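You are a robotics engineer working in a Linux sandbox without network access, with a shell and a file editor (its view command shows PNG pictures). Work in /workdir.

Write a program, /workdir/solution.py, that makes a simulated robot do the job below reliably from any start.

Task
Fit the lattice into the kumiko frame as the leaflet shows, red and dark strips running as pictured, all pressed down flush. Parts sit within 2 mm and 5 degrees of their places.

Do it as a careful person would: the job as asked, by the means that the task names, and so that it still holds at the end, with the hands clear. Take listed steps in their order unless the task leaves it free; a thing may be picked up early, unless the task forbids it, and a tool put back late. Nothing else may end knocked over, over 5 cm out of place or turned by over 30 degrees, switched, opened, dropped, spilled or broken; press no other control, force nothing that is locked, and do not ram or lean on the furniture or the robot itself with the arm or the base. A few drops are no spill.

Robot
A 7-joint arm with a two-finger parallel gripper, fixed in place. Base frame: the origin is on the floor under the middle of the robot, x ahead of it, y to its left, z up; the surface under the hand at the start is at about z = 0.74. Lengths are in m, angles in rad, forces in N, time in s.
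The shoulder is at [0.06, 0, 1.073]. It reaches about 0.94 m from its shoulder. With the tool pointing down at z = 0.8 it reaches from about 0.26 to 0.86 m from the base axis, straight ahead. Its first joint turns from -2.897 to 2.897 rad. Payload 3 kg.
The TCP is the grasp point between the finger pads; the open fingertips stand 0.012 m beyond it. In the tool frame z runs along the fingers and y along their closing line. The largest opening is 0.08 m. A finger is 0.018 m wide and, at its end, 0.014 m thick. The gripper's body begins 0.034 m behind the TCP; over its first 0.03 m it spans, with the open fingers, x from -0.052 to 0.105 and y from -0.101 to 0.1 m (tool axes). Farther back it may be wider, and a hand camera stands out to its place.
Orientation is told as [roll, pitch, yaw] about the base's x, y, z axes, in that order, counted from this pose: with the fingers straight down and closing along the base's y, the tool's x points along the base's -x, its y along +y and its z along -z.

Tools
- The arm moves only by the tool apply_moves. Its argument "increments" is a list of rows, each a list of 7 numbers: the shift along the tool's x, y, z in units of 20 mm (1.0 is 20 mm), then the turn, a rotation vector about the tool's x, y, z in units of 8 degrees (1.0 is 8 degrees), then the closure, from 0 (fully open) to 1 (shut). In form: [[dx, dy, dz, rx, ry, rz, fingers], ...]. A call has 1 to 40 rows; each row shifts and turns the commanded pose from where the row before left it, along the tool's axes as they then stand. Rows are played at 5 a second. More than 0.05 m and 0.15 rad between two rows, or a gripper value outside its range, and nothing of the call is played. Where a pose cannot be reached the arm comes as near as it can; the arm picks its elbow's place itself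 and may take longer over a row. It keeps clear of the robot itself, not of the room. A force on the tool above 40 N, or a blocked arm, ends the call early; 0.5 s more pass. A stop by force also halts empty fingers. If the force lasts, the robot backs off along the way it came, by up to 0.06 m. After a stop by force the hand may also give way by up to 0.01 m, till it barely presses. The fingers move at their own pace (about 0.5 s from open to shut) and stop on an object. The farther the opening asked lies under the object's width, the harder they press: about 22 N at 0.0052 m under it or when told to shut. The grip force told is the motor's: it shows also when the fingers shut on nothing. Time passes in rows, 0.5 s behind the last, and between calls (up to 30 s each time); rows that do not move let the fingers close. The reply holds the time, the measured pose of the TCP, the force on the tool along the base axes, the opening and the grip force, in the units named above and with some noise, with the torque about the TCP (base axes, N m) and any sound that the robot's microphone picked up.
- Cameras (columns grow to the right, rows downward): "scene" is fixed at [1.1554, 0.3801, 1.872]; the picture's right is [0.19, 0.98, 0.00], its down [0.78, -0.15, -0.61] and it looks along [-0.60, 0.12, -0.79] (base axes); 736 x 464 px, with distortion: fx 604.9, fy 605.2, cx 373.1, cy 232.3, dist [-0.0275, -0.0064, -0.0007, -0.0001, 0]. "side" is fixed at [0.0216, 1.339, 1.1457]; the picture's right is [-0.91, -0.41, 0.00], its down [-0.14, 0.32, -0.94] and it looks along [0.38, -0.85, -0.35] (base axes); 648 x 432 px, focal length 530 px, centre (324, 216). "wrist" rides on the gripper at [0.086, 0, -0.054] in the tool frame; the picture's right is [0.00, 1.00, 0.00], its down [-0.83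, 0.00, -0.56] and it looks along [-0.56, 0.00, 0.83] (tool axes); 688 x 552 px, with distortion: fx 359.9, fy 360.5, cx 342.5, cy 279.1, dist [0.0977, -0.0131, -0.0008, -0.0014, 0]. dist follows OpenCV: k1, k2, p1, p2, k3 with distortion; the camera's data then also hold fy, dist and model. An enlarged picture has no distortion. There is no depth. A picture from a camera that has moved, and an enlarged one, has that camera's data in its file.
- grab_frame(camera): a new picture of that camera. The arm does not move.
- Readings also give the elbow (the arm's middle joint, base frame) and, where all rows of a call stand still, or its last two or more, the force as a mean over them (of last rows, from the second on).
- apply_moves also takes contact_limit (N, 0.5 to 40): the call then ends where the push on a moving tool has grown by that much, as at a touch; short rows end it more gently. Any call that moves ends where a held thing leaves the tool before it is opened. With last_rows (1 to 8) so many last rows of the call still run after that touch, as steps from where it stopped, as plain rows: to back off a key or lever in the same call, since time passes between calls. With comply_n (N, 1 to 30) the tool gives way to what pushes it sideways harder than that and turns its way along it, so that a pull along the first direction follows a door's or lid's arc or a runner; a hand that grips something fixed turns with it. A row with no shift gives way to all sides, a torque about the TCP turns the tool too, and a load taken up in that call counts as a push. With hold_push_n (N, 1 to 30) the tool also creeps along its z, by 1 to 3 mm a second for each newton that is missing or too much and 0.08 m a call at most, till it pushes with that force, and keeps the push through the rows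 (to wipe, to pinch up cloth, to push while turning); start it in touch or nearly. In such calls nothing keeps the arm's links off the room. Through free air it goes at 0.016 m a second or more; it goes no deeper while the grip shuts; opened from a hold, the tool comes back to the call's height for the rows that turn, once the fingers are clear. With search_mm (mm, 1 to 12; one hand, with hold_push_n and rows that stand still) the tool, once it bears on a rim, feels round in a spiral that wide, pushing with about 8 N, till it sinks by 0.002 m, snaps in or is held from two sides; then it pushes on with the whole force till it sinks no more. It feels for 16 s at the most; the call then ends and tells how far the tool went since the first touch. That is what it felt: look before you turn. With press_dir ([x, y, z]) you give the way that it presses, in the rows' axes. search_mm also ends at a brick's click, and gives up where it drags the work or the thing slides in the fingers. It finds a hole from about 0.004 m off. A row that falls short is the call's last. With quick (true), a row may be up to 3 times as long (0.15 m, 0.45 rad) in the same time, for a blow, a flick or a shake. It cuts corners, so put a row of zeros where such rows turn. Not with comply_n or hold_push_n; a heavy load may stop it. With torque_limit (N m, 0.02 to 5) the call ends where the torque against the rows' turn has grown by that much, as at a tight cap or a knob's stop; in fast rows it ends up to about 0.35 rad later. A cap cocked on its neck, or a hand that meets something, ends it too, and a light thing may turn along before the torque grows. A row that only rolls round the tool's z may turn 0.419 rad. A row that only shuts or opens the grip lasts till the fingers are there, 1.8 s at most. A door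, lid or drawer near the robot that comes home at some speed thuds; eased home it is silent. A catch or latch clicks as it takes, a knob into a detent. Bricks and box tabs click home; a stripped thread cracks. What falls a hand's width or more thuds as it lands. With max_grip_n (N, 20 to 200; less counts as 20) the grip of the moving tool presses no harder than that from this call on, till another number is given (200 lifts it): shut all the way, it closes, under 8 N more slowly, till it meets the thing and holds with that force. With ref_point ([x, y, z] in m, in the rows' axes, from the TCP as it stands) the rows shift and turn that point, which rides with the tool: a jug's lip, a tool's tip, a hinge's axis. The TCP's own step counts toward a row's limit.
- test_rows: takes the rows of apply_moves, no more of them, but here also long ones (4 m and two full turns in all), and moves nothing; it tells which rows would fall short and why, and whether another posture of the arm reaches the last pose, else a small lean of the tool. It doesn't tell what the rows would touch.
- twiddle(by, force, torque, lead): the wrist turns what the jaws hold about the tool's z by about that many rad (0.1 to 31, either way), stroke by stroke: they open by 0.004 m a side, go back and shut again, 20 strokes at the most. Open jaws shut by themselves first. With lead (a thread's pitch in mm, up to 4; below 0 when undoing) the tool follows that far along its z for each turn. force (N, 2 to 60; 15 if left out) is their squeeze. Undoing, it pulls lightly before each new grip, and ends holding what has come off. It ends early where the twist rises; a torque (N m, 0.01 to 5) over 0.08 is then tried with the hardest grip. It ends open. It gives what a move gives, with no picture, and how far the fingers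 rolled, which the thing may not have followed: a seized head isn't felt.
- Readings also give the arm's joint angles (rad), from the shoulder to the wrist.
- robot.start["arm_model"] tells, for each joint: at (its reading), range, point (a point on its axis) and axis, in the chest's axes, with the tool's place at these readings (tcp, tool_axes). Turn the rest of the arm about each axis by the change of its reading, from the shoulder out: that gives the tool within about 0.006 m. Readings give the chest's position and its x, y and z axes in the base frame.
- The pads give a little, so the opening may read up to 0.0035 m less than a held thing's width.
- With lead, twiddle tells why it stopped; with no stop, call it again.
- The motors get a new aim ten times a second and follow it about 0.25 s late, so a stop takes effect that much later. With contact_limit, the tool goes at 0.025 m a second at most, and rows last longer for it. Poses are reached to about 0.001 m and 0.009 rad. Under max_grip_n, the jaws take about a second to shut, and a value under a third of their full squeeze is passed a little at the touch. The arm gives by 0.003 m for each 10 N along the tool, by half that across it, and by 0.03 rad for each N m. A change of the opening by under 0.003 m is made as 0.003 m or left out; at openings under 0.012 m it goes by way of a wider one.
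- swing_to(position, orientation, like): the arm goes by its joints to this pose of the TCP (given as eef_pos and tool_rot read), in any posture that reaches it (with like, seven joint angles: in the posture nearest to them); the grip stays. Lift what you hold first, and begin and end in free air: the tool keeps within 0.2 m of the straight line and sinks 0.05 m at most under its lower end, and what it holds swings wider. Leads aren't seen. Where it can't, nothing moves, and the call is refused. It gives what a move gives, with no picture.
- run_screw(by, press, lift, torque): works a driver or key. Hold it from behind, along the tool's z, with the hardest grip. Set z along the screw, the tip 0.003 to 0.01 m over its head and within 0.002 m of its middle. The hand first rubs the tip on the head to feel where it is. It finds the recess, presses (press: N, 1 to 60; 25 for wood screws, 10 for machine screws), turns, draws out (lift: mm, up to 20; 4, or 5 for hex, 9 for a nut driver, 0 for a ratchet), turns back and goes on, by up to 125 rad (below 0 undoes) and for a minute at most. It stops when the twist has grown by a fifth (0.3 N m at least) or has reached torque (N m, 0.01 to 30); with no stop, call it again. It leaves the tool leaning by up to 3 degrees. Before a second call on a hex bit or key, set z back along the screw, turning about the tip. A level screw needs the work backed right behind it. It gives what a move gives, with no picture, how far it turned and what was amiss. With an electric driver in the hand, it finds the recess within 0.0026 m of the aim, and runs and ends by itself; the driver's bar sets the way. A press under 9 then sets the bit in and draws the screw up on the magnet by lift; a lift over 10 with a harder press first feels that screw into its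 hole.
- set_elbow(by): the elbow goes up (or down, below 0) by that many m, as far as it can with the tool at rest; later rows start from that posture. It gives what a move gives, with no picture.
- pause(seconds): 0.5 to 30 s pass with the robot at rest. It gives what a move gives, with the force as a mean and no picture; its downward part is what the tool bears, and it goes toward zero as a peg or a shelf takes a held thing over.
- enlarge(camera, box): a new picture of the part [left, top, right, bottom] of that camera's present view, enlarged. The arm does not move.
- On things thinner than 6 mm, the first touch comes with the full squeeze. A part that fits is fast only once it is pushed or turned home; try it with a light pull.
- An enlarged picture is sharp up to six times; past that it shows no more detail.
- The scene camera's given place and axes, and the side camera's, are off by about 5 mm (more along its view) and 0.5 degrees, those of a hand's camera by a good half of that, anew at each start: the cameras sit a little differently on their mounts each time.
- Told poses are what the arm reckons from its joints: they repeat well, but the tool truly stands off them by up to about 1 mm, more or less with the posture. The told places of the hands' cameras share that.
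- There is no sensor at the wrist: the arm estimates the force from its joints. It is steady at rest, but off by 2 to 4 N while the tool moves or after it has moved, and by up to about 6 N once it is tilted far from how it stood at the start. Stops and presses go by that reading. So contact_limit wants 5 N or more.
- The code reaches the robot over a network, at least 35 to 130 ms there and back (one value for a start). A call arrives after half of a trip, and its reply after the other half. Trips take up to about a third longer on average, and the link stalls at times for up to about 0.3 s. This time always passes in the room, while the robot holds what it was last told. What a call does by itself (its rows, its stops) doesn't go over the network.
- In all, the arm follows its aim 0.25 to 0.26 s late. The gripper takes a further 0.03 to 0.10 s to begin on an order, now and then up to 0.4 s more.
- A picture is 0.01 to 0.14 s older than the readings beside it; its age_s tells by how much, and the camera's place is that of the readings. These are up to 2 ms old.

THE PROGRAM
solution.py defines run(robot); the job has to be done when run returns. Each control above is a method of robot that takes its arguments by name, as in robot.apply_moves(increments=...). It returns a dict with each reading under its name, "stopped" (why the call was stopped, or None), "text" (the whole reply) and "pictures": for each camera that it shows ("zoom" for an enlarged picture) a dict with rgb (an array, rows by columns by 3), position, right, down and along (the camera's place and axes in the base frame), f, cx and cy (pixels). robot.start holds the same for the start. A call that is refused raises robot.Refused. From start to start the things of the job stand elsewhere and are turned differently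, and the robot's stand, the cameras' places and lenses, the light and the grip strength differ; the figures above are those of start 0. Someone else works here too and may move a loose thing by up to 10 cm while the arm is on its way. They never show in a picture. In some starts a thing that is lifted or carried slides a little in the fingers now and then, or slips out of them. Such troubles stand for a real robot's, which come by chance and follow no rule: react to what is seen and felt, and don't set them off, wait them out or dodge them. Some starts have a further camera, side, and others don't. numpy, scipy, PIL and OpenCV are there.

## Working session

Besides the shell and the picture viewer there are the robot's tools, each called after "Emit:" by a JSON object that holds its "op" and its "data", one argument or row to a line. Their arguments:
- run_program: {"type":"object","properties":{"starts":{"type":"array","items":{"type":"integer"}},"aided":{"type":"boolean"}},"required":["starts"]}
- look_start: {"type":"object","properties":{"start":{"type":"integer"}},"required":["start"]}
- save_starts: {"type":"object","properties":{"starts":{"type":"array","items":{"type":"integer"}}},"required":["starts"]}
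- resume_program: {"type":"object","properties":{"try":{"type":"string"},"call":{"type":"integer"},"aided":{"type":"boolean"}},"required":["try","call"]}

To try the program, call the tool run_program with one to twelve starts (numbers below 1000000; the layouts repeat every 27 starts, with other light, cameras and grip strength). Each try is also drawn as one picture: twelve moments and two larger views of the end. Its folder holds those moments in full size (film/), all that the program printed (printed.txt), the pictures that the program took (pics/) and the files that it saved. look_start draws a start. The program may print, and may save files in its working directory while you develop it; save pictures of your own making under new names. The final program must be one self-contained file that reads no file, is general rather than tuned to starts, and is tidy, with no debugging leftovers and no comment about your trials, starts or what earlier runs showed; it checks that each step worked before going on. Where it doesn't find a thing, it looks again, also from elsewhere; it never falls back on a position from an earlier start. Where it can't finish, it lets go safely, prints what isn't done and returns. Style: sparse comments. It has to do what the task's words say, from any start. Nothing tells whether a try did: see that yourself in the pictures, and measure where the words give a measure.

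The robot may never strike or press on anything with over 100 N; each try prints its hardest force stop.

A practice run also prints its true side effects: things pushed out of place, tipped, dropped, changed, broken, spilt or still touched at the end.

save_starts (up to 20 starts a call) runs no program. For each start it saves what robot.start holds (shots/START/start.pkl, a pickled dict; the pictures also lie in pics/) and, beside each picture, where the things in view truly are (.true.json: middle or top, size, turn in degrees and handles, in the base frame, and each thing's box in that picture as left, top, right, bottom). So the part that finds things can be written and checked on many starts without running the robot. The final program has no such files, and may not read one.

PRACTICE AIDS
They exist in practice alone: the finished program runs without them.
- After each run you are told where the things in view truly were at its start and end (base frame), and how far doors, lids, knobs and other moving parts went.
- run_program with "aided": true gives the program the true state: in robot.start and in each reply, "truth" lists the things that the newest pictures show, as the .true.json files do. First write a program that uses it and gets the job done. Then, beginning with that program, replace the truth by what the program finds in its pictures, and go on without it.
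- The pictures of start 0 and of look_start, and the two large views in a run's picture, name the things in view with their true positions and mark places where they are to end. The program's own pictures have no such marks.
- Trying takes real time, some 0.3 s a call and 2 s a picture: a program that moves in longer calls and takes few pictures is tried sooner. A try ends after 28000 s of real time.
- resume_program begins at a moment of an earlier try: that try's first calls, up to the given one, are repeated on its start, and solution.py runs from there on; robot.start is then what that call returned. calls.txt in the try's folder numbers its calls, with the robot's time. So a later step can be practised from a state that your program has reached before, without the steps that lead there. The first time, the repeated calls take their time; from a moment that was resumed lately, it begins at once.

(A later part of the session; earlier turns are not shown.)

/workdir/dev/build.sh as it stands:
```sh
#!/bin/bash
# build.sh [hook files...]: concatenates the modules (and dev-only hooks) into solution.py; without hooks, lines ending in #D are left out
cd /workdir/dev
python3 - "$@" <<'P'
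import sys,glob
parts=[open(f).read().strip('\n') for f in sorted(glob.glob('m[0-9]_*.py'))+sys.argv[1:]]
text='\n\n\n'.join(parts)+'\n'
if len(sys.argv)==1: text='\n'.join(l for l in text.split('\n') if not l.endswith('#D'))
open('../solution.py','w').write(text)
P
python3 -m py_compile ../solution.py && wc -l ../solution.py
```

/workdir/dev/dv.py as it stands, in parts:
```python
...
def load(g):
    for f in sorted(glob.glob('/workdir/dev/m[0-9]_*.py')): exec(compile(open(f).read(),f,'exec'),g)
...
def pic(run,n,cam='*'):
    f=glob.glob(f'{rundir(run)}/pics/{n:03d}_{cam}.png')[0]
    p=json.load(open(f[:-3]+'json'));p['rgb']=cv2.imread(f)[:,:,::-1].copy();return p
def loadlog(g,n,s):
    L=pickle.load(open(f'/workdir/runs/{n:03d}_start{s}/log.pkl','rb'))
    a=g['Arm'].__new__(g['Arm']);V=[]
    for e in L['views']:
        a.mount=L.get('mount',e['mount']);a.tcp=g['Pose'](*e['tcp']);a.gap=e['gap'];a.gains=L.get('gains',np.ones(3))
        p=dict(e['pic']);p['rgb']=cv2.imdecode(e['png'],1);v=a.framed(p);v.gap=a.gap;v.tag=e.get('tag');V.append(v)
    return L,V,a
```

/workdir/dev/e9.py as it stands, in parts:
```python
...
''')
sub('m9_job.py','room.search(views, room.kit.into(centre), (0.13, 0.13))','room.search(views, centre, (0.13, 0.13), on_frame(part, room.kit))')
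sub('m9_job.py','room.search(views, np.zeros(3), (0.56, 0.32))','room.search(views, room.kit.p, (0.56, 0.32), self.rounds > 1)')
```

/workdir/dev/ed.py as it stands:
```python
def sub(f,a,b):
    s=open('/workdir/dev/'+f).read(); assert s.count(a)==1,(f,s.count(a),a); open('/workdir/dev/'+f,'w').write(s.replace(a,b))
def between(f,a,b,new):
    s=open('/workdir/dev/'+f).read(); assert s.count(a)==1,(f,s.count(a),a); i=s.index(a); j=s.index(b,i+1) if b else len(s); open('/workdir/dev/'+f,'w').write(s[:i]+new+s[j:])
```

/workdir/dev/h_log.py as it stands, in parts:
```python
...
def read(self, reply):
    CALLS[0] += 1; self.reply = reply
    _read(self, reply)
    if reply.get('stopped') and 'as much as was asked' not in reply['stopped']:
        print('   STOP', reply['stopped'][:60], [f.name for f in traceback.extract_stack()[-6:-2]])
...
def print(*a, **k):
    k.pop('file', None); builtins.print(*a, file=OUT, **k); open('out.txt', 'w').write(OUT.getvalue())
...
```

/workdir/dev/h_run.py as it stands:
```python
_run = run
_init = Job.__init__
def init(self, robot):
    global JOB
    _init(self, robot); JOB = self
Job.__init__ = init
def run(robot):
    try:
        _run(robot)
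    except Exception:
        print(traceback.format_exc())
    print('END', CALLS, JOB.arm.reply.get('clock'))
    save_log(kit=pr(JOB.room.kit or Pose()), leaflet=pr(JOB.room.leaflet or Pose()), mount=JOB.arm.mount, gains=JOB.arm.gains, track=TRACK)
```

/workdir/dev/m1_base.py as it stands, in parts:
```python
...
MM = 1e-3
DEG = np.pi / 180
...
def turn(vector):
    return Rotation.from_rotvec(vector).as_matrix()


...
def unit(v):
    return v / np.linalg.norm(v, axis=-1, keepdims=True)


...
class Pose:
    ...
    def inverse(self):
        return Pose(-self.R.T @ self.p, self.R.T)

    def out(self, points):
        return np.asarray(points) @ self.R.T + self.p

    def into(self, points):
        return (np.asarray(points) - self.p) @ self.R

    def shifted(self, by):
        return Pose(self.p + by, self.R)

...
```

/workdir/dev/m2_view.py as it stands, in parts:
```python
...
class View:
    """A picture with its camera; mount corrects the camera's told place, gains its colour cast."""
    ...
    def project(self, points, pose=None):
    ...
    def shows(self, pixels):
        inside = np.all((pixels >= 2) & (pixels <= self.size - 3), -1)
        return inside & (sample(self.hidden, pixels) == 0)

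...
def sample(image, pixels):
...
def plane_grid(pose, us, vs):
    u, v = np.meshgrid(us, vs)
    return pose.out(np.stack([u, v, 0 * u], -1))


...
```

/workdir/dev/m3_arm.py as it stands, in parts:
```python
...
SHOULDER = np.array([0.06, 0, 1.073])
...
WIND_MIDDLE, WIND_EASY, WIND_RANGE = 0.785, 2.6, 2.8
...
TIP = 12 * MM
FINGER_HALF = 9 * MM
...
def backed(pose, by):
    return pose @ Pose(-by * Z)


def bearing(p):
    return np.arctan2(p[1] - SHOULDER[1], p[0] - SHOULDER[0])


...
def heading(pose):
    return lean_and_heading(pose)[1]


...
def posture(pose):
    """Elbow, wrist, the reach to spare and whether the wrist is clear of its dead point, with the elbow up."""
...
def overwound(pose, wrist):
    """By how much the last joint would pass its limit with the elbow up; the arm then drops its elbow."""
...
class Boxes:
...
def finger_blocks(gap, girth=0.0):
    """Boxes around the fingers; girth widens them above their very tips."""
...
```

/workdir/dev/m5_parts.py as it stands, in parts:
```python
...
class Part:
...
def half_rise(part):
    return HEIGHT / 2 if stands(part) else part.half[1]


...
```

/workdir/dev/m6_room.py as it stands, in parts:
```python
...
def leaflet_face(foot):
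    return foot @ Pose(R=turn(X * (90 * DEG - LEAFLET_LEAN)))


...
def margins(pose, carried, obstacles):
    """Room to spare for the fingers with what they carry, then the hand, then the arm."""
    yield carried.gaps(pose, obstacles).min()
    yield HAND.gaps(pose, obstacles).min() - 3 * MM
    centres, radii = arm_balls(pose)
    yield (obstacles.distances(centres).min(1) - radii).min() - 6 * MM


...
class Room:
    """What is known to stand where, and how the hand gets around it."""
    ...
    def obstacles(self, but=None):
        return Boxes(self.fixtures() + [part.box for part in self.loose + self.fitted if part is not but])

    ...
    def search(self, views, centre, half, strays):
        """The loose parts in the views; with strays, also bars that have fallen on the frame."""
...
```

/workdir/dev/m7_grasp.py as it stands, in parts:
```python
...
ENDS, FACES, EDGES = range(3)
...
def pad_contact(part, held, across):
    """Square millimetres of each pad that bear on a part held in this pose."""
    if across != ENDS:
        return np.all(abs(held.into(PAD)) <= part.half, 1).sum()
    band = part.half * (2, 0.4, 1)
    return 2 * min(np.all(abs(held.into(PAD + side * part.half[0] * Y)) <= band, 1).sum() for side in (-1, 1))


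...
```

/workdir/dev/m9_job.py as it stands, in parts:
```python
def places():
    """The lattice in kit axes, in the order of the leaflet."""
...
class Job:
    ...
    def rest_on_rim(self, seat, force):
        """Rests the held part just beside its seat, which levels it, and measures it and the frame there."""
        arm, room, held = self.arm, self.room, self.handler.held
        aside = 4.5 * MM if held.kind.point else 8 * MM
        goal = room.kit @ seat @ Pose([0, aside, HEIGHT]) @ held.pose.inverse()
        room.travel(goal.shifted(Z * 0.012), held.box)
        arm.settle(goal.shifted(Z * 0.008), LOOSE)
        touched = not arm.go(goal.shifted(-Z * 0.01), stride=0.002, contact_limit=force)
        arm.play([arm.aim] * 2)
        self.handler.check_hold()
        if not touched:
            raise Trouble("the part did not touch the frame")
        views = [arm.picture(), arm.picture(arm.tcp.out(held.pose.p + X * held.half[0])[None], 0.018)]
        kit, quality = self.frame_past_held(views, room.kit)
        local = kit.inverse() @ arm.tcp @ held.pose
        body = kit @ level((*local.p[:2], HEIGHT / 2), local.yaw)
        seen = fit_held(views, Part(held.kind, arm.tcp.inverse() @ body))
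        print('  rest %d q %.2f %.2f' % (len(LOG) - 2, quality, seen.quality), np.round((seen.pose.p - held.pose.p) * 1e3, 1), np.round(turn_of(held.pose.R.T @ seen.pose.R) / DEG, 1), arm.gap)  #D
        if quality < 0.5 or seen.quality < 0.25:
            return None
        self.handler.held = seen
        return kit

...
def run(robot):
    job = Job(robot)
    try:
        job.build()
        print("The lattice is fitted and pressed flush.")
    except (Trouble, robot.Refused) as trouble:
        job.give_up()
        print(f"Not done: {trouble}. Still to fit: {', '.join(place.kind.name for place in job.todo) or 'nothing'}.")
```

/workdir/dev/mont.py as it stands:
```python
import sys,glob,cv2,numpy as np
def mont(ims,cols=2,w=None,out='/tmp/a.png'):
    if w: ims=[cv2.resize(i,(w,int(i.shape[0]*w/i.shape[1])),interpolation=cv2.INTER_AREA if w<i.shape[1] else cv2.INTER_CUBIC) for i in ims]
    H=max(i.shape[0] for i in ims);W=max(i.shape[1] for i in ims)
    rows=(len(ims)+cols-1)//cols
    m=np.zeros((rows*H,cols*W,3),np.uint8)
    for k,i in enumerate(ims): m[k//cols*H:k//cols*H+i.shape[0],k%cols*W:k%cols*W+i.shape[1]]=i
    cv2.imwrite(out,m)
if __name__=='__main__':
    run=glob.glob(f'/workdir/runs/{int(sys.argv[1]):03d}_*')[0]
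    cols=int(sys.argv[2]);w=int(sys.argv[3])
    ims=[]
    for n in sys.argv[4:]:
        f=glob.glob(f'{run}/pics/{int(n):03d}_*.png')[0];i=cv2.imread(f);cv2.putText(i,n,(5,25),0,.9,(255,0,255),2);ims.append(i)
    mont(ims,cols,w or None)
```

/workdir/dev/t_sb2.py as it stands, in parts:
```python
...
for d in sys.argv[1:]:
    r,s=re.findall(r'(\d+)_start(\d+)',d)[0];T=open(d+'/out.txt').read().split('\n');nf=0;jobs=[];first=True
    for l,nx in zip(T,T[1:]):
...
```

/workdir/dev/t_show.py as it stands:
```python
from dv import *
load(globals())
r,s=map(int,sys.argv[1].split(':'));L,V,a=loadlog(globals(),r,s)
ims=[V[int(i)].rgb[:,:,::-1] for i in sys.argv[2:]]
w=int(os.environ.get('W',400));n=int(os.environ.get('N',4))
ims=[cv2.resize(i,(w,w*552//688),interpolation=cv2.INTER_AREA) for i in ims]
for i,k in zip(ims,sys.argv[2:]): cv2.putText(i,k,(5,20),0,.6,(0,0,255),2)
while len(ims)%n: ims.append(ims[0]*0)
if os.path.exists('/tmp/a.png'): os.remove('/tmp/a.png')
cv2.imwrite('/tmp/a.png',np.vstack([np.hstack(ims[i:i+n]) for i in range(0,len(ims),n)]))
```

```bash
cd /workdir/dev; cat > t_far6.py <<'P'
from t_plan import *
L,V,a=loadlog(globals(),36,26)
room=Room(a);room.kit=Pose(*L['kit']);room.leaflet=Pose(*L['leaflet'])
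room.fitted=[Part(p.kind,room.kit@p.pose) for p in places()[:13]]
F=room.search(V[208:211],room.kit.out([.339,-.119,-.016]),(.13,.13),False)
print([(p.kind.name,np.round(room.kit.into(p.pose.p)*1e3),np.round(p.pose.p,4),round(p.pose.yaw/DEG,1),round(p.tilt/DEG)) for p in F])
part=F[0];room.loose=[part];ob=room.obstacles(but=part)
print(np.linalg.norm((part.pose.p-SHOULDER)[:2]),bearing(part.pose.p)/DEG)
for side in (1,-1):
  for pitch in (-24,-20,22,26,30,35):
      closing=side*part.pose.R[:,0];down=unit(closing[2]*closing-Z);along=np.cross(closing,down)
      R=np.stack([along,closing,down],1)@turn(Y*pitch*DEG)
      toe=np.array([np.clip(-R[2,0]*.08,-FINGER_HALF,FINGER_HALF),0,TIP])
      pose=Pose(part.pose.p+down*(part.kind.thick-half_rise(part))-R@toe+.45*toe[0]*along,R)
      _,w,sp,su=posture(pose);b=backed(pose,.025);_,w2,sp2,su2=posture(b)
      if sp>-.02: print(side,pitch,'wind %.2f over %.2f %.2f spare %.1f'%(heading(pose)-bearing(pose.p)-WIND_MIDDLE,overwound(pose,w),overwound(b,w2),sp*1e3),su,su2,pad_contact(part,pose.inverse()@part.pose,ENDS),np.round(np.array(list(margins(pose.shifted(Z*.7*MM),Boxes(finger_blocks(.08)),ob)))*1e3,1))
P
python3 t_far6.py
```

```text
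[('dark strip', array([ 339., -119.,  -16.]), array([0.303, 0.832, 0.752]), np.float64(172.8), 90)]
0.866438644361189 73.67521174610408
1 -24 wind -0.63 over 0.00 0.00 spare 0.3 True True 26 [  0.7   4.7 -60.2]
1 -20 wind -0.63 over 0.00 0.00 spare -9.2 True True 32 [  0.7  12.9 -65.4]
-1 22 wind 2.52 over 0.00 0.00 spare -4.3 True True 30 [  0.7  23.9 -66.1]
-1 26 wind 2.52 over 0.02 0.04 spare 4.6 True True 28 [  0.7  19.8 -40.6]
-1 30 wind 2.52 over 0.07 0.11 spare 12.1 True True 24 [  0.7  15.5 -29.3]
-1 35 wind 2.52 over 0.19 0.27 spare 19.2 True True 22 [  0.7  10.1 -34.8]
```

```bash
cd /workdir/dev; python3 - <<'P'
from ed import *
sub('m9_job.py','if quality < 0.5 or seen.quality < 0.25:','if quality < 0.72 or seen.quality < 0.25:')
P
./build.sh h_log.py h_run.py; cat > ends.py <<'P'
"""ends.py RUN: what the program printed at the end of each try, and its retries"""
import sys,glob,re,collections
for d in sorted(glob.glob('/workdir/runs/%s_*'%sys.argv[1])):
    import os
    t=open(d+('/out.txt' if os.path.exists(d+'/out.txt') else '/printed.txt')).read()
    c=collections.Counter(re.sub(r' *\d+','',x)[:60] for x in re.findall(r'Trying again: (.*)',t))
    print(d.split('_')[-1],'OK' if 'is fitted' in t else 'FAIL '+str(re.findall('Not done.*|Traceback',t)),dict(c))
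P
```

```text
2080 ../solution.py
```

Emit:
{"op": "run_program", "data": {
  "starts": [109,112,114,117,118,121,124,128,130,134],
  "aided": true
}}

```text
start 109: the program ran to its end; ended at 1213 s after 823 calls; force stops 0; side effects: none; picture: runs/037_start109/film.png
truly, at the start (base frame, m): long lattice bar middle [0.507, 0.257, 0.756], turned 144.0 degrees; short lattice bar middle [0.207, 0.589, 0.756], turned 134.0 degrees; long lattice bar middle [0.605, 0.264, 0.756], turned 138.0 degrees; short lattice bar middle [0.237, 0.619, 0.756], turned 136.0 degrees; red padauk strip middle [0.642, 0.281, 0.756], turned 131.0 degrees; dark walnut strip middle [0.33, 0.548, 0.756], turned 72.0 degrees; red padauk strip middle [0.633, 0.34, 0.756], turned -58.0 degrees; dark walnut strip middle [0.295, 0.472, 0.756], turned 15.0 degrees; red padauk strip middle [0.714, 0.205, 0.756], turned -147.0 degrees; dark walnut strip middle [0.109, 0.6, 0.754], turned 34.0 degrees; red padauk strip middle [0.778, 0.288, 0.756], turned -2.0 degrees; dark walnut strip middle [0.26, 0.747, 0.756], turned 168.0 degrees; red padauk strip middle [0.774, 0.379, 0.756], turned 126.0 degrees; dark walnut strip middle [0.365, 0.808, 0.756], turned -2.0 degrees; kumiko leaflet middle [0.272, 0.294, 0.873], turned 135.0 degrees
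truly, at the end (base frame, m): long lattice bar middle [0.455, 0.476, 0.759], turned 135.0 degrees; short lattice bar middle [0.455, 0.515, 0.759], turned 45.0 degrees; long lattice bar middle [0.494, 0.515, 0.759], turned 135.0 degrees; short lattice bar middle [0.494, 0.476, 0.759], turned 45.0 degrees; red padauk strip middle [0.475, 0.496, 0.759], turned 180.0 degrees; dark walnut strip middle [0.395, 0.496, 0.759], turned 90.0 degrees; red padauk strip middle [0.395, 0.496, 0.759], turned 0.0 degrees; dark walnut strip middle [0.553, 0.496, 0.759], turned -90.0 degrees; red padauk strip middle [0.554, 0.496, 0.759], turned 0.0 degrees; dark walnut strip middle [0.474, 0.574, 0.759], turned 180.0 degrees; red padauk strip middle [0.475, 0.416, 0.759], turned 90.0 degrees; dark walnut strip middle [0.475, 0.496, 0.759], turned 90.0 degrees; red padauk strip middle [0.475, 0.574, 0.759], turned 90.0 degrees; dark walnut strip middle [0.475, 0.416, 0.759], turned 0.0 degrees; oak kumiko frame middle [0.474, 0.495, 0.758], turned 135.0 degrees; kumiko kit board middle [0.467, 0.488, 0.748], turned 135.0 degrees

start 112: the program ran to its end; ended at 1287 s after 901 calls; force stops 2, the hardest at 40 N; side effects: none; picture: runs/037_start112/film.png
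truly, at the start (base frame, m): long lattice bar middle [0.828, 0.068, 0.756], turned -93.0 degrees; short lattice bar middle [0.613, -0.34, 0.756], turned 90.0 degrees; long lattice bar middle [0.79, -0.034, 0.756], turned 91.0 degrees; short lattice bar middle [0.745, -0.32, 0.756], turned -89.0 degrees; red padauk strip middle [0.847, 0.237, 0.754], turned 178.0 degrees; dark walnut strip middle [0.846, -0.308, 0.749], turned 137.0 degrees; red padauk strip middle [0.685, 0.223, 0.756], turned 109.0 degrees; dark walnut strip middle [0.524, -0.285, 0.756], turned 130.0 degrees; red padauk strip middle [0.639, 0.303, 0.756], turned -156.0 degrees; dark walnut strip middle [0.531, -0.346, 0.756], turned -166.0 degrees; red padauk strip middle [0.555, 0.159, 0.756], turned 93.0 degrees; dark walnut strip middle [0.715, -0.388, 0.756], turned 94.0 degrees; red padauk strip middle [0.529, 0.169, 0.756], turned 86.0 degrees; dark walnut strip middle [0.716, -0.444, 0.756], turned 171.0 degrees
truly, at the end (base frame, m): long lattice bar middle [0.694, -0.065, 0.759], turned 90.0 degrees; short lattice bar middle [0.666, -0.038, 0.759], turned 0.0 degrees; long lattice bar middle [0.638, -0.065, 0.759], turned 90.0 degrees; short lattice bar middle [0.666, -0.093, 0.759], turned -180.0 degrees; red padauk strip middle [0.61, -0.121, 0.759], turned -135.0 degrees; dark walnut strip middle [0.61, -0.121, 0.759], turned 135.0 degrees; red padauk strip middle [0.666, -0.065, 0.759], turned -45.0 degrees; dark walnut strip middle [0.722, -0.01, 0.759], turned 135.0 degrees; red padauk strip middle [0.61, -0.01, 0.759], turned 135.0 degrees; dark walnut strip middle [0.61, -0.01, 0.759], turned -135.0 degrees; red padauk strip middle [0.721, -0.121, 0.759], turned -45.0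 degrees; dark walnut strip middle [0.666, -0.065, 0.759], turned 45.0 degrees; red padauk strip middle [0.722, -0.01, 0.759], turned 45.0 degrees; dark walnut strip middle [0.722, -0.121, 0.759], turned -135.0 degrees; oak kumiko frame middle [0.666, -0.065, 0.758], turned -90.0 degrees; kumiko kit board middle [0.675, -0.065, 0.748], turned -90.0 degrees

start 114: the program ran to its end; ended at 1142 s after 834 calls; force stops 0; side effects: none; picture: runs/037_start114/film.png
truly, at the start (base frame, m): long lattice bar middle [0.837, 0.24, 0.756], turned -89.0 degrees; short lattice bar middle [0.728, -0.27, 0.756], turned 79.0 degrees; long lattice bar middle [0.875, -0.057, 0.756], turned 86.0 degrees; short lattice bar middle [0.795, -0.27, 0.756], turned -89.0 degrees; red padauk strip middle [0.762, 0.187, 0.756], turned -75.0 degrees; dark walnut strip middle [0.863, -0.313, 0.756], turned 92.0 degrees; red padauk strip middle [0.836, 0.074, 0.756], turned -94.0 degrees; dark walnut strip middle [0.684, -0.396, 0.756], turned -163.0 degrees; red padauk strip middle [0.657, 0.125, 0.756], turned 31.0 degrees; dark walnut strip middle [0.655, -0.179, 0.756], turned 169.0 degrees; red padauk strip middle [0.648, 0.256, 0.756], turned 1.0 degrees; dark walnut strip middle [0.627, -0.288, 0.756], turned 170.0 degrees; red padauk strip middle [0.607, 0.211, 0.756], turned -56.0 degrees; dark walnut strip middle [0.601, -0.241, 0.756], turned -33.0 degrees; oak kumiko frame middle [0.715, -0.015, 0.758], turned -90.0 degrees; kumiko kit board middle [0.725, -0.015, 0.748], turned -90.0 degrees
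truly, at the end (base frame, m): long lattice bar middle [0.744, -0.015, 0.759], turned -90.0 degrees; short lattice bar middle [0.716, -0.043, 0.759], turned 0.0 degrees; long lattice bar middle [0.688, -0.015, 0.759], turned 90.0 degrees; short lattice bar middle [0.716, 0.013, 0.759], turned -180.0 degrees; red padauk strip middle [0.716, -0.014, 0.759], turned 135.0 degrees; dark walnut strip middle [0.66, -0.071, 0.759], turned -45.0 degrees; red padauk strip middle [0.66, -0.071, 0.759], turned -135.0 degrees; dark walnut strip middle [0.66, 0.041, 0.759], turned -135.0 degrees; red padauk strip middle [0.66, 0.042, 0.759], turned 135.0 degrees; dark walnut strip middle [0.716, -0.014, 0.759], turned -135.0 degrees; red padauk strip middle [0.772, 0.041, 0.759], turned 45.0 degrees; dark walnut strip middle [0.772, 0.041, 0.759], turned -45.0 degrees; red padauk strip middle [0.772, -0.071, 0.759], turned 135.0 degrees; dark walnut strip middle [0.772, -0.071, 0.759], turned 45.0 degrees; oak kumiko frame middle [0.716, -0.015, 0.758], turned -90.0 degrees; kumiko kit board middle [0.725, -0.015, 0.748], turned -90.0 degrees

start 117: the program ran to its end; ended at 1286 s after 907 calls; force stops 1, the hardest at 40 N; side effects: none; picture: runs/037_start117/film.png
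truly, at the start (base frame, m): long lattice bar middle [0.541, 0.152, 0.755], turned -121.0 degrees; short lattice bar middle [0.207, 0.589, 0.756], turned 134.0 degrees; long lattice bar middle [0.598, 0.258, 0.756], turned 133.0 degrees; short lattice bar middle [0.172, 0.699, 0.756], turned 138.0 degrees; red padauk strip middle [0.505, 0.277, 0.756], turned 101.0 degrees; dark walnut strip middle [0.349, 0.588, 0.756], turned 75.0 degrees; red padauk strip middle [0.417, 0.332, 0.756], turned -57.0 degrees; dark walnut strip middle [0.39, 0.675, 0.756], turned 100.0 degrees; red padauk strip middle [0.691, 0.341, 0.756], turned 0.0 degrees; dark walnut strip middle [0.219, 0.783, 0.756], turned -14.0 degrees; red padauk strip middle [0.769, 0.235, 0.756], turned -119.0 degrees; dark walnut strip middle [0.365, 0.802, 0.756], turned 138.0 degrees; red padauk strip middle [0.639, 0.409, 0.756], turned -40.0 degrees; dark walnut strip middle [0.098, 0.612, 0.742], turned -48.0 degrees; kumiko leaflet middle [0.255, 0.303, 0.873], turned 135.0 degrees
truly, at the end (base frame, m): long lattice bar middle [0.455, 0.476, 0.759], turned -45.0 degrees; short lattice bar middle [0.455, 0.515, 0.759], turned 45.0 degrees; long lattice bar middle [0.494, 0.515, 0.759], turned 135.0 degrees; short lattice bar middle [0.494, 0.476, 0.759], turned 45.0 degrees; red padauk strip middle [0.475, 0.575, 0.759], turned 90.0 degrees; dark walnut strip middle [0.395, 0.495, 0.759], turned 90.0 degrees; red padauk strip middle [0.554, 0.495, 0.759], turned 0.0 degrees; dark walnut strip middle [0.475, 0.495, 0.759], turned 90.0 degrees; red padauk strip middle [0.475, 0.416, 0.759], turned 90.0 degrees; dark walnut strip middle [0.554, 0.496, 0.759], turned -90.0 degrees; red padauk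 strip middle [0.475, 0.495, 0.759], turned 0.0 degrees; dark walnut strip middle [0.475, 0.416, 0.759], turned 180.0 degrees; red padauk strip middle [0.395, 0.495, 0.759], turned 0.0 degrees; dark walnut strip middle [0.475, 0.574, 0.759], turned -180.0 degrees; oak kumiko frame middle [0.475, 0.495, 0.758], turned 135.0 degrees; kumiko kit board middle [0.467, 0.488, 0.748], turned 135.0 degrees

start 118: the program ran to its end; ended at 1194 s after 852 calls; force stops 0; side effects: none; picture: runs/037_start118/film.png
truly, at the start (base frame, m): long lattice bar middle [0.787, 0.19, 0.756], turned -89.0 degrees; short lattice bar middle [0.787, -0.32, 0.756], turned -91.0 degrees; long lattice bar middle [0.745, 0.19, 0.756], turned -91.0 degrees; short lattice bar middle [0.745, -0.32, 0.756], turned -89.0 degrees; red padauk strip middle [0.823, 0.106, 0.756], turned 98.0 degrees; dark walnut strip middle [0.666, -0.228, 0.756], turned -86.0 degrees; red padauk strip middle [0.69, 0.235, 0.756], turned -96.0 degrees; dark walnut strip middle [0.849, -0.364, 0.742], turned -83.0 degrees; red padauk strip middle [0.503, -0.09, 0.747], turned 96.0 degrees; dark walnut strip middle [0.533, -0.392, 0.756], turned 179.0 degrees; red padauk strip middle [0.542, 0.207, 0.756], turned 103.0 degrees; dark walnut strip middle [0.677, -0.354, 0.756], turned 27.0 degrees; red padauk strip middle [0.699, 0.314, 0.756], turned 157.0 degrees; dark walnut strip middle [0.549, -0.304, 0.756], turned 26.0 degrees
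truly, at the end (base frame, m): long lattice bar middle [0.638, -0.065, 0.759], turned -90.0 degrees; short lattice bar middle [0.666, -0.093, 0.759], turned 180.0 degrees; long lattice bar middle [0.694, -0.065, 0.759], turned -90.0 degrees; short lattice bar middle [0.666, -0.037, 0.759], turned 180.0 degrees; red padauk strip middle [0.61, -0.009, 0.759], turned -45.0 degrees; dark walnut strip middle [0.61, -0.009, 0.759], turned -135.0 degrees; red padauk strip middle [0.666, -0.065, 0.759], turned 135.0 degrees; dark walnut strip middle [0.609, -0.121, 0.759], turned 135.0 degrees; red padauk strip middle [0.61, -0.121, 0.759], turned 45.0 degrees; dark walnut strip middle [0.722, -0.009, 0.759], turned 135.0 degrees; red padauk strip middle [0.722, -0.009, 0.759], turned 45.0 degrees; dark walnut strip middle [0.666, -0.065, 0.759], turned 45.0 degrees; red padauk strip middle [0.722, -0.121, 0.759], turned -46.0 degrees; dark walnut strip middle [0.722, -0.121, 0.759], turned 45.0 degrees; oak kumiko frame middle [0.666, -0.065, 0.758], turned -90.0 degrees; kumiko kit board middle [0.675, -0.065, 0.748], turned -90.0 degrees

start 121: the program ran to its end; ended at 1315 s after 877 calls; force stops 0; side effects: none; picture: runs/037_start121/film.png
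truly, at the start (base frame, m): long lattice bar middle [0.568, 0.228, 0.756], turned 136.0 degrees; short lattice bar middle [0.135, 0.639, 0.756], turned 117.0 degrees; long lattice bar middle [0.598, 0.258, 0.756], turned 134.0 degrees; short lattice bar middle [0.225, 0.628, 0.756], turned 127.0 degrees; red padauk strip middle [0.686, 0.288, 0.756], turned 35.0 degrees; dark walnut strip middle [0.336, 0.586, 0.756], turned 122.0 degrees; red padauk strip middle [0.474, 0.3, 0.756], turned 55.0 degrees; dark walnut strip middle [0.331, 0.653, 0.756], turned -79.0 degrees; red padauk strip middle [0.626, 0.407, 0.756], turned 84.0 degrees; dark walnut strip middle [0.207, 0.756, 0.756], turned -95.0 degrees; red padauk strip middle [0.775, 0.429, 0.742], turned -59.0 degrees; dark walnut strip middle [0.291, 0.808, 0.756], turned 9.0 degrees; red padauk strip middle [0.713, 0.183, 0.756], turned -106.0 degrees; dark walnut strip middle [0.392, 0.728, 0.756], turned -7.0 degrees; kumiko leaflet middle [0.26, 0.303, 0.873], turned 136.0 degrees; oak kumiko frame middle [0.474, 0.495, 0.758], turned 135.0 degrees
truly, at the end (base frame, m): long lattice bar middle [0.455, 0.476, 0.759], turned 135.0 degrees; short lattice bar middle [0.494, 0.476, 0.759], turned 45.0 degrees; long lattice bar middle [0.494, 0.516, 0.759], turned 135.0 degrees; short lattice bar middle [0.455, 0.516, 0.759], turned 45.0 degrees; red padauk strip middle [0.554, 0.496, 0.759], turned 0.0 degrees; dark walnut strip middle [0.475, 0.417, 0.759], turned 0.0 degrees; red padauk strip middle [0.395, 0.496, 0.759], turned 0.0 degrees; dark walnut strip middle [0.395, 0.496, 0.759], turned -90.0 degrees; red padauk strip middle [0.475, 0.496, 0.759], turned 180.0 degrees; dark walnut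 strip middle [0.475, 0.496, 0.759], turned -90.0 degrees; red padauk strip middle [0.475, 0.575, 0.759], turned -90.0 degrees; dark walnut strip middle [0.475, 0.575, 0.759], turned 0.0 degrees; red padauk strip middle [0.475, 0.417, 0.759], turned -90.0 degrees; dark walnut strip middle [0.554, 0.496, 0.759], turned -90.0 degrees; oak kumiko frame middle [0.474, 0.496, 0.758], turned 135.0 degrees; kumiko kit board middle [0.467, 0.488, 0.748], turned 135.0 degrees

start 124: the program ran to its end; ended at 1284 s after 926 calls; force stops 0; side effects: none; picture: runs/037_start124/film.png
truly, at the start (base frame, m): long lattice bar middle [0.837, 0.19, 0.756], turned -89.0 degrees; short lattice bar middle [0.832, -0.409, 0.756], turned -84.0 degrees; long lattice bar middle [0.795, 0.19, 0.756], turned -91.0 degrees; short lattice bar middle [0.788, -0.279, 0.756], turned 82.0 degrees; red padauk strip middle [0.898, 0.176, 0.749], turned 33.0 degrees; dark walnut strip middle [0.874, -0.296, 0.756], turned 105.0 degrees; red padauk strip middle [0.707, 0.09, 0.756], turned 80.0 degrees; dark walnut strip middle [0.685, -0.363, 0.756], turned 4.0 degrees; red padauk strip middle [0.633, 0.159, 0.756], turned 139.0 degrees; dark walnut strip middle [0.546, -0.35, 0.748], turned -137.0 degrees; red padauk strip middle [0.69, 0.334, 0.756], turned 10.0 degrees; dark walnut strip middle [0.67, -0.398, 0.756], turned 18.0 degrees; red padauk strip middle [0.568, 0.056, 0.756], turned -39.0 degrees; dark walnut strip middle [0.606, -0.268, 0.756], turned -64.0 degrees; oak kumiko frame middle [0.715, -0.065, 0.758], turned -90.0 degrees; kumiko kit board middle [0.725, -0.065, 0.748], turned -90.0 degrees
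truly, at the end (base frame, m): long lattice bar middle [0.744, -0.065, 0.759], turned -90.0 degrees; short lattice bar middle [0.716, -0.093, 0.759], turned 0.0 degrees; long lattice bar middle [0.688, -0.065, 0.759], turned -90.0 degrees; short lattice bar middle [0.716, -0.037, 0.759], turned 0.0 degrees; red padauk strip middle [0.66, -0.121, 0.759], turned 45.0 degrees; dark walnut strip middle [0.66, -0.009, 0.759], turned -135.0 degrees; red padauk strip middle [0.716, -0.065, 0.759], turned -45.0 degrees; dark walnut strip middle [0.716, -0.065, 0.759], turned 45.0 degrees; red padauk strip middle [0.66, -0.009, 0.759], turned -45.0 degrees; dark walnut strip middle [0.66, -0.121, 0.759], turned 135.0 degrees; red padauk strip middle [0.772, -0.009, 0.759], turned 45.0 degrees; dark walnut strip middle [0.772, -0.121, 0.759], turned 45.0 degrees; red padauk strip middle [0.772, -0.121, 0.759], turned 135.0 degrees; dark walnut strip middle [0.772, -0.009, 0.759], turned -46.0 degrees; oak kumiko frame middle [0.716, -0.065, 0.758], turned -90.0 degrees; kumiko kit board middle [0.725, -0.065, 0.748], turned -90.0 degrees

start 128: the program ran to its end; ended at 1221 s after 845 calls; force stops 0; side effects: none; picture: runs/037_start128/film.png
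truly, at the start (base frame, m): long lattice bar middle [0.787, 0.19, 0.756], turned -89.0 degrees; short lattice bar middle [0.748, -0.446, 0.756], turned 166.0 degrees; long lattice bar middle [0.745, 0.19, 0.756], turned -91.0 degrees; short lattice bar middle [0.745, -0.32, 0.756], turned -89.0 degrees; red padauk strip middle [0.709, 0.105, 0.756], turned -107.0 degrees; dark walnut strip middle [0.804, -0.263, 0.756], turned 81.0 degrees; red padauk strip middle [0.848, 0.202, 0.742], turned -98.0 degrees; dark walnut strip middle [0.833, -0.167, 0.756], turned -85.0 degrees; red padauk strip middle [0.611, 0.31, 0.756], turned -46.0 degrees; dark walnut strip middle [0.528, -0.363, 0.756], turned 36.0 degrees; red padauk strip middle [0.562, 0.23, 0.756], turned 8.0 degrees; dark walnut strip middle [0.799, -0.345, 0.756], turned -18.0 degrees; red padauk strip middle [0.553, 0.156, 0.756], turned -133.0 degrees; dark walnut strip middle [0.604, -0.209, 0.756], turned 24.0 degrees; oak kumiko frame middle [0.665, -0.065, 0.758], turned -90.0 degrees; kumiko kit board middle [0.675, -0.065, 0.748], turned -90.0 degrees
truly, at the end (base frame, m): long lattice bar middle [0.638, -0.065, 0.759], turned 90.0 degrees; short lattice bar middle [0.666, -0.093, 0.759], turned 180.0 degrees; long lattice bar middle [0.694, -0.065, 0.759], turned -90.0 degrees; short lattice bar middle [0.666, -0.037, 0.759], turned 0.0 degrees; red padauk strip middle [0.666, -0.065, 0.759], turned 135.0 degrees; dark walnut strip middle [0.722, -0.01, 0.759], turned -45.0 degrees; red padauk strip middle [0.61, -0.121, 0.759], turned -135.0 degrees; dark walnut strip middle [0.61, -0.121, 0.759], turned 135.0 degrees; red padauk strip middle [0.722, -0.01, 0.759], turned -135.0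 degrees; dark walnut strip middle [0.666, -0.065, 0.759], turned 45.0 degrees; red padauk strip middle [0.722, -0.121, 0.759], turned -45.0 degrees; dark walnut strip middle [0.61, -0.009, 0.759], turned 45.0 degrees; red padauk strip middle [0.61, -0.009, 0.759], turned 135.0 degrees; dark walnut strip middle [0.722, -0.121, 0.759], turned 45.0 degrees; oak kumiko frame middle [0.666, -0.065, 0.758], turned -90.0 degrees; kumiko kit board middle [0.675, -0.065, 0.748], turned -90.0 degrees

start 130: the program ran to its end; ended at 1164 s after 820 calls; force stops 0; side effects: none; picture: runs/037_start130/film.png
truly, at the start (base frame, m): long lattice bar middle [0.852, 0.187, 0.755], turned -22.0 degrees; short lattice bar middle [0.711, -0.31, 0.756], turned 179.0 degrees; long lattice bar middle [0.745, 0.14, 0.756], turned -92.0 degrees; short lattice bar middle [0.643, -0.238, 0.756], turned 178.0 degrees; red padauk strip middle [0.67, 0.011, 0.756], turned 2.0 degrees; dark walnut strip middle [0.496, -0.389, 0.748], turned -56.0 degrees; red padauk strip middle [0.652, 0.053, 0.756], turned -12.0 degrees; dark walnut strip middle [0.724, -0.37, 0.756], turned 120.0 degrees; red padauk strip middle [0.56, 0.037, 0.756], turned 140.0 degrees; dark walnut strip middle [0.653, -0.503, 0.756], turned 72.0 degrees; red padauk strip middle [0.701, 0.282, 0.756], turned -58.0 degrees; dark walnut strip middle [0.661, -0.415, 0.756], turned -33.0 degrees; red padauk strip middle [0.621, 0.186, 0.756], turned -77.0 degrees; dark walnut strip middle [0.582, -0.387, 0.756], turned 78.0 degrees; oak kumiko frame middle [0.665, -0.115, 0.758], turned -90.0 degrees; kumiko kit board middle [0.675, -0.115, 0.748], turned -90.0 degrees
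truly, at the end (base frame, m): long lattice bar middle [0.694, -0.115, 0.759], turned 90.0 degrees; short lattice bar middle [0.666, -0.087, 0.759], turned 180.0 degrees; long lattice bar middle [0.638, -0.115, 0.759], turned -90.0 degrees; short lattice bar middle [0.666, -0.143, 0.759], turned 180.0 degrees; red padauk strip middle [0.61, -0.171, 0.759], turned 45.0 degrees; dark walnut strip middle [0.61, -0.171, 0.759], turned -45.0 degrees; red padauk strip middle [0.722, -0.059, 0.759], turned 46.0 degrees; dark walnut strip middle [0.722, -0.059, 0.759], turned 134.0 degrees; red padauk strip middle [0.61, -0.059, 0.759], turned 135.0 degrees; dark walnut strip middle [0.61, -0.059, 0.759], turned 45.0 degrees; red padauk strip middle [0.722, -0.171, 0.759], turned 135.0 degrees; dark walnut strip middle [0.666, -0.115, 0.759], turned 45.0 degrees; red padauk strip middle [0.666, -0.115, 0.759], turned 135.0 degrees; dark walnut strip middle [0.722, -0.171, 0.759], turned 45.0 degrees; oak kumiko frame middle [0.666, -0.115, 0.758], turned -90.0 degrees; kumiko kit board middle [0.675, -0.115, 0.748], turned -90.0 degrees

start 134: the program ran to its end; ended at 1280 s after 900 calls; force stops 0; side effects: none; picture: runs/037_start134/film.png
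truly, at the start (base frame, m): long lattice bar middle [0.571, 0.136, 0.749], turned -61.0 degrees; short lattice bar middle [0.161, 0.604, 0.756], turned -107.0 degrees; long lattice bar middle [0.598, 0.258, 0.756], turned 133.0 degrees; short lattice bar middle [0.181, 0.765, 0.756], turned -123.0 degrees; red padauk strip middle [0.402, 0.385, 0.756], turned -60.0 degrees; dark walnut strip middle [0.413, 0.732, 0.756], turned -23.0 degrees; red padauk strip middle [0.499, 0.281, 0.756], turned 101.0 degrees; dark walnut strip middle [0.36, 0.802, 0.756], turned -10.0 degrees; red padauk strip middle [0.601, 0.402, 0.756], turned -39.0 degrees; dark walnut strip middle [0.316, 0.542, 0.756], turned 72.0 degrees; red padauk strip middle [0.752, 0.276, 0.756], turned 96.0 degrees; dark walnut strip middle [0.299, 0.781, 0.756], turned -7.0 degrees; red padauk strip middle [0.69, 0.411, 0.756], turned 70.0 degrees; dark walnut strip middle [0.221, 0.698, 0.756], turned -36.0 degrees; kumiko leaflet middle [0.261, 0.295, 0.873], turned 135.0 degrees; oak kumiko frame middle [0.474, 0.495, 0.758], turned 135.0 degrees
truly, at the end (base frame, m): long lattice bar middle [0.454, 0.476, 0.759], turned -45.0 degrees; short lattice bar middle [0.455, 0.516, 0.759], turned 45.0 degrees; long lattice bar middle [0.494, 0.516, 0.759], turned 135.0 degrees; short lattice bar middle [0.494, 0.476, 0.759], turned -135.0 degrees; red padauk strip middle [0.553, 0.496, 0.759], turned 180.0 degrees; dark walnut strip middle [0.474, 0.575, 0.759], turned 0.0 degrees; red padauk strip middle [0.474, 0.575, 0.759], turned 90.0 degrees; dark walnut strip middle [0.553, 0.496, 0.759], turned -90.0 degrees; red padauk strip middle [0.395, 0.496, 0.759], turned 0.0 degrees; dark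 walnut strip middle [0.395, 0.496, 0.759], turned 90.0 degrees; red padauk strip middle [0.474, 0.496, 0.759], turned 180.0 degrees; dark walnut strip middle [0.475, 0.417, 0.759], turned -180.0 degrees; red padauk strip middle [0.474, 0.417, 0.759], turned 90.0 degrees; dark walnut strip middle [0.474, 0.496, 0.759], turned -90.0 degrees; oak kumiko frame middle [0.474, 0.496, 0.758], turned 135.0 degrees; kumiko kit board middle [0.467, 0.488, 0.748], turned 135.0 degrees
```

```bash
cd /workdir/dev; python3 ends.py 037
```

```text
start109 OK {}
start112 OK {}
start114 OK {'stopped on the way: stopped in row: the held thing left the ': 1, 'the dark strip slipped out.': 1}
start117 OK {'the dark strip slipped out.': 1}
start118 OK {'stopped on the way: stopped in row: the held thing left the ': 1, 'the dark strip is not in the fingers.': 1}
start121 OK {'the part did not touch the frame.': 1}
start124 OK {}
start128 OK {}
start130 OK {}
start134 OK {}
```

```bash
cd /workdir/dev; for s in 112 117; do grep -B3 -A2 "STOP.*force" ../runs/037_start$s/out.txt | cut -c1-130; echo; done; grep -B5 -A6 "did not touch" ../runs/037_start121/out.txt | cut -c1-130; ls ../runs/037_start124/film
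```

```text
  rest 110 q 0.99 0.84 [-1.5  0.7 -0.3] [0.1 0.1 0. ] 0.0046
  insert dark strip [ 0.24  0.41 -8.4 ] force 10 [548] 111
   press 15 6.9 None
   STOP stopped in row 7: the force on the tool passed its limit at  ['insert', 'press', 'go', 'play']
   press 25 0.1 None
   shows dark strip [[36 44]] dark [ 0.8 -0.  -0. ]
--
   shows dark strip [[39 44]] dark [-0.1  0.7  0.1]
  inspect dark strip [243. 183. -18.] tilt 98 q 0.70 130
  shove dark strip [-27. -29.  -0.] True
   STOP stopped in row 16: the force on the tool passed its limit at ['<lambda>', 'shove', 'go', 'play']
   on top [ 0.9 -0.2 -1.5]
   dragged [ 0.7 -1.2 -1.5] [1.8, 1.0, 5.2]

  inspect dark strip [349. 183. -24.] tilt 90 q 0.60 134
  stage dark strip [ 0.    1.    0.   -0.14  0.    0.  ] True
  inspect dark strip [331. 120. -15.] tilt 90 q 0.96 138
   STOP stopped in row 1: the force on the tool passed its limit at  ['take', 'close_on', 'grip', 'play']
  stand_up 5 at 0.9 gap 11.5 139
   STOP stopped in row 1: the held thing left the tool; the commande ['set_down', 'settle', 'go', 'play']

   press 32 13.3 None
   press 15 4.8 None
   press 25 4.7 None
   press 32 4.8 None
  pull_out [ 0.3 -0.2  0.1] 0.9929078014184397
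Trying again: the part did not touch the frame.
   at [210] 40
  frame [ 0.4  0.2 -0.4] 0.0 q 1.00 43
   shows short bar [[33 98]] pale [-0.1 -0.   0.1]
   shows short bar [[27 98]] pale [-0.6 -0.2 -0. ]
survey [0, 1, 5, 5] leaflet [ 16. 191. -27.] 52
  inspect short bar [-241.   -5.  -11.] tilt 0 q 0.81 55
00_0s.png
01_33s.png
02_87s.png
03_124s.png
04_207s.png
05_291s.png
06_452s.png
07_619s.png
08_766s.png
09_897s.png
10_1104s.png
11_1284s.png
```

View /workdir/runs/037_start124/film.png

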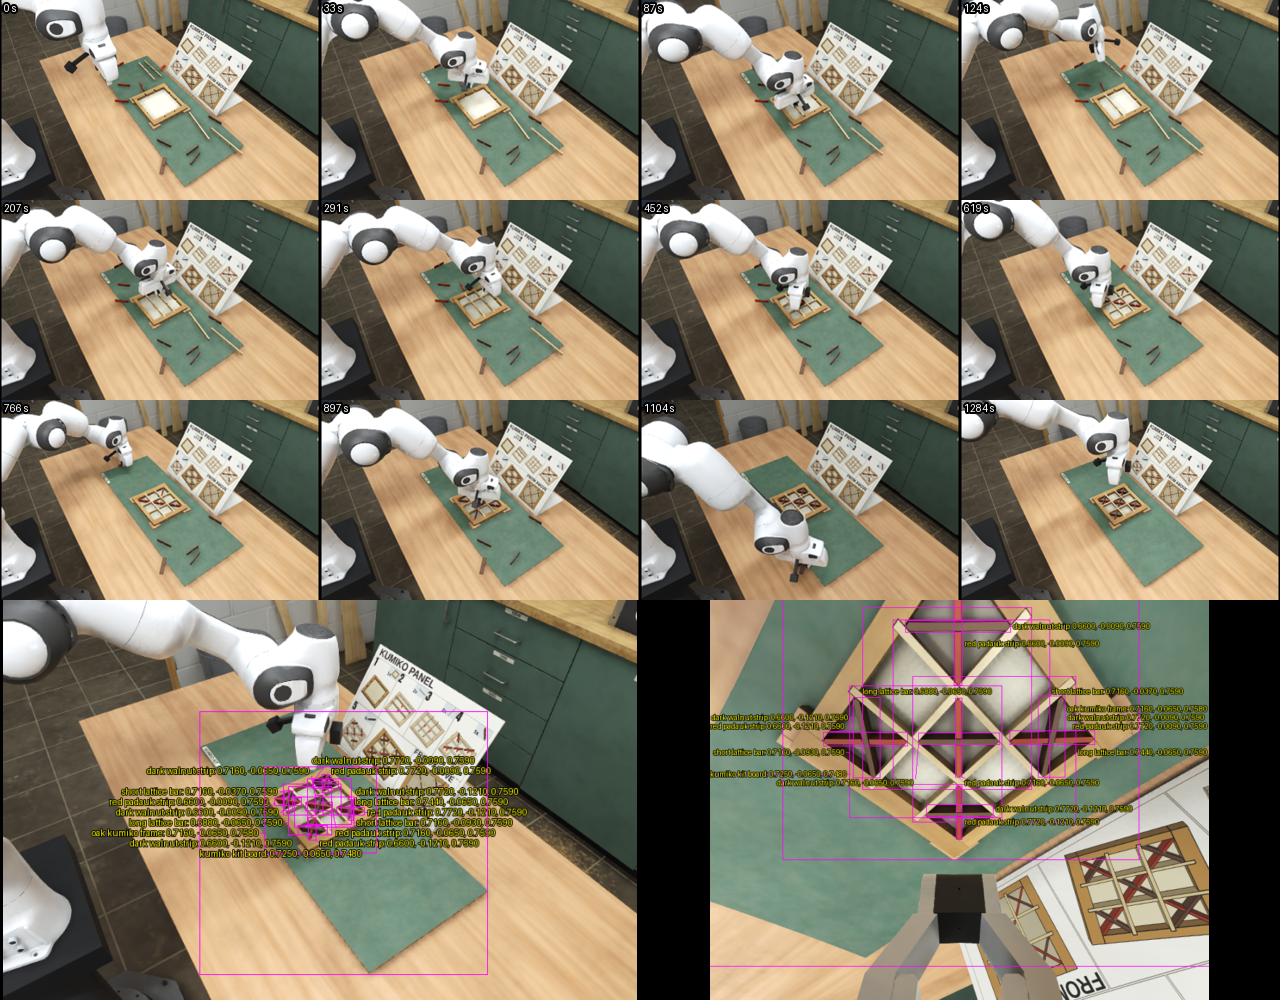

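```bash
cd /workdir/dev; python3 - <<'P'
from dv import *
load(globals())
L,V,a=loadlog(globals(),37,124)
kit=Pose(*L['kit']);leaf=Pose(*L['leaflet'])
face=leaflet_face(leaf)
g=plane_grid(face,np.linspace(-.21,.21,700),np.linspace(.306,0,510))
sc=View(pic(37,0,'scene')) if False else None
best=max(V,key=lambda v:v.shows(v.project(g[::10,::10])).mean()*abs(unit(v.pose.p-face.p)@face.R[:,2]))
A=sample(best.rgb,best.project(g))
h=plane_grid(kit,np.linspace(-.12,.12,510),np.linspace(.12,-.12,510))
top=max(V[-3:],key=lambda v:v.shows(v.project(h[::10,::10])).mean())
B=sample(top.rgb,top.project(h))
os.path.exists('/tmp/a.png') and os.remove('/tmp/a.png')
cv2.imwrite('/tmp/a.png',np.hstack([A,B])[:,:,::-1])
P
```

```text
(no output)
```

View /tmp/a.png

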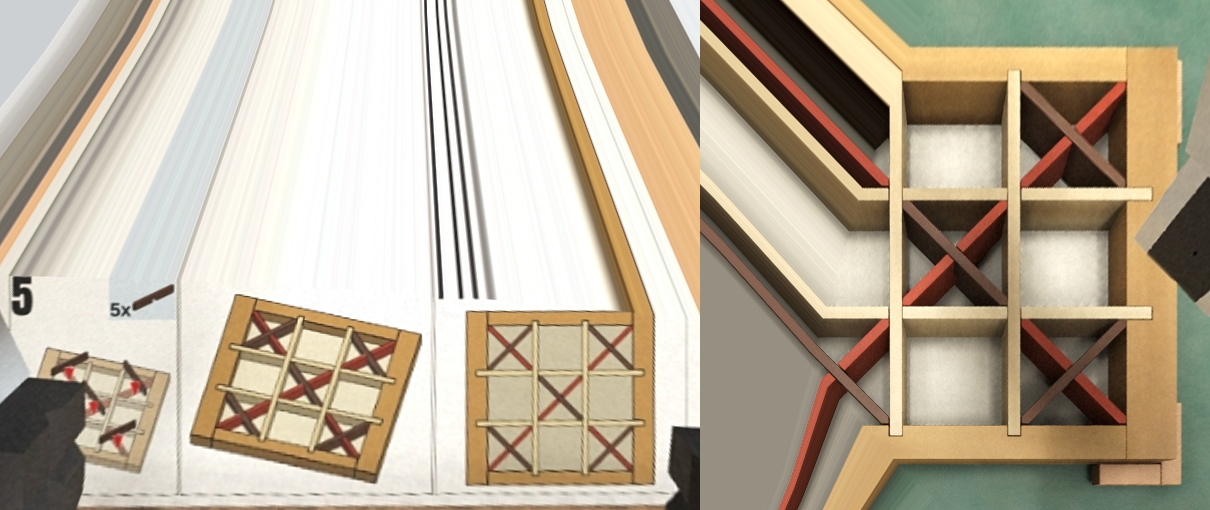

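```bash
cd /workdir/dev; grep -B14 "did not touch" ../runs/037_start121/out.txt | cut -c1-130; echo; for f in ../runs/03[57]*/out.txt; do grep -H "^  insert" $f | awk '{gsub(/[\[\]]/," "); if ($3=="short"||$3=="long") {if ($7<-3||$9==20) print $1,$3,$5,$6,$7,$9} else if ($7<-9.5 || $9==20) print $1,$3,$5,$6,$7,$9}' | sed 's/..\/runs\///; s/\/out.txt://'; done | tr '\n' ';'; cat ../runs/03[57]*/out.txt | grep -c "^  insert"
```

```text
   shows short bar [[78 78]] pale [-0.2 -0.1 -0. ]
  inspect short bar [270.  81. -10.] tilt 0 q 0.89 36
  rest 37 q 0.98 0.57 [2.7 1.2 0.5] [-1.3  0.   0.1] 0.0055
  insert short bar [-0.08 -0.3  -4.53] force 20 [179] 38
   press 15 9.7 None
   press 25 9.6 None
   press 32 9.6 None
   press 15 13.3 None
   press 25 13.2 None
   press 32 13.3 None
   press 15 4.8 None
   press 25 4.7 None
   press 32 4.8 None
  pull_out [ 0.3 -0.2  0.1] 0.9929078014184397
Trying again: the part did not touch the frame.

035_start10 short -0.18 0.12 0.3 20;037_start109 short -0.17 0.38 0.34 20;037_start121 long 0.03 -0.34 0.62 20;037_start121 short -0.73 -0.11 -0.15 20;037_start121 short -0.08 -0.3 -4.53 20;037_start124 short -0.04 -1.03 -14.78 10;037_start134 short -0.11 0.12 -4.45 20;211
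```

```bash
cd /workdir/dev; grep -A14 "insert short bar.*-4.45" ../runs/037_start134/out.txt | cut -c1-120; grep -B1 -A4 "insert short bar.*-14.78" ../runs/037_start124/out.txt | cut -c1-120; W=500 N=3 python3 t_show.py 37:121 37 38 39
```

```text
  insert short bar [-0.11  0.12 -4.45] force 20 [208] 39
   press 15 6.2 None
   press 25 6.1 None
   press 32 5.9 None
   press 15 0.0 None
   press 15 0.0 None
   shows short bar [[74 74]] pale [-0.1 -0.  -0. ]
  inspect short bar [298. 143. -10.] tilt 0 q 0.84 44
  rest 45 q 0.99 0.96 [-0.1  0.8  0.7] [-1.5  0.8  0.2] 0.0052
  insert short bar [-0.2   0.1  -0.45] force 10 [246] 46
   press 15 0.0 None
   press 15 0.0 None
   press 15 0.1 None
   shows short bar [[74 74]] pale [-0.2 -0.1 -0.1]
  inspect red strip [-351.  -41.  -10.] tilt 0 q 0.72 51
  rest 34 q 0.99 0.89 [-0.3  0.2 -0.4] [ 3.7 -0.2  0.1] 0.0055
  insert short bar [ -0.04  -1.03 -14.78] force 10 [138] 35
  pull_out [-0.2 -0.   0.2] 0.9880239520958084
  rest 37 q 1.00 0.83 [-0.2 -0.1 -0. ] [-1.1 -0.2 -0.1] 0.0055
  insert short bar [-0.28 -0.02  0.36] force 10 [153] 38
   press 15 0.2 None
```

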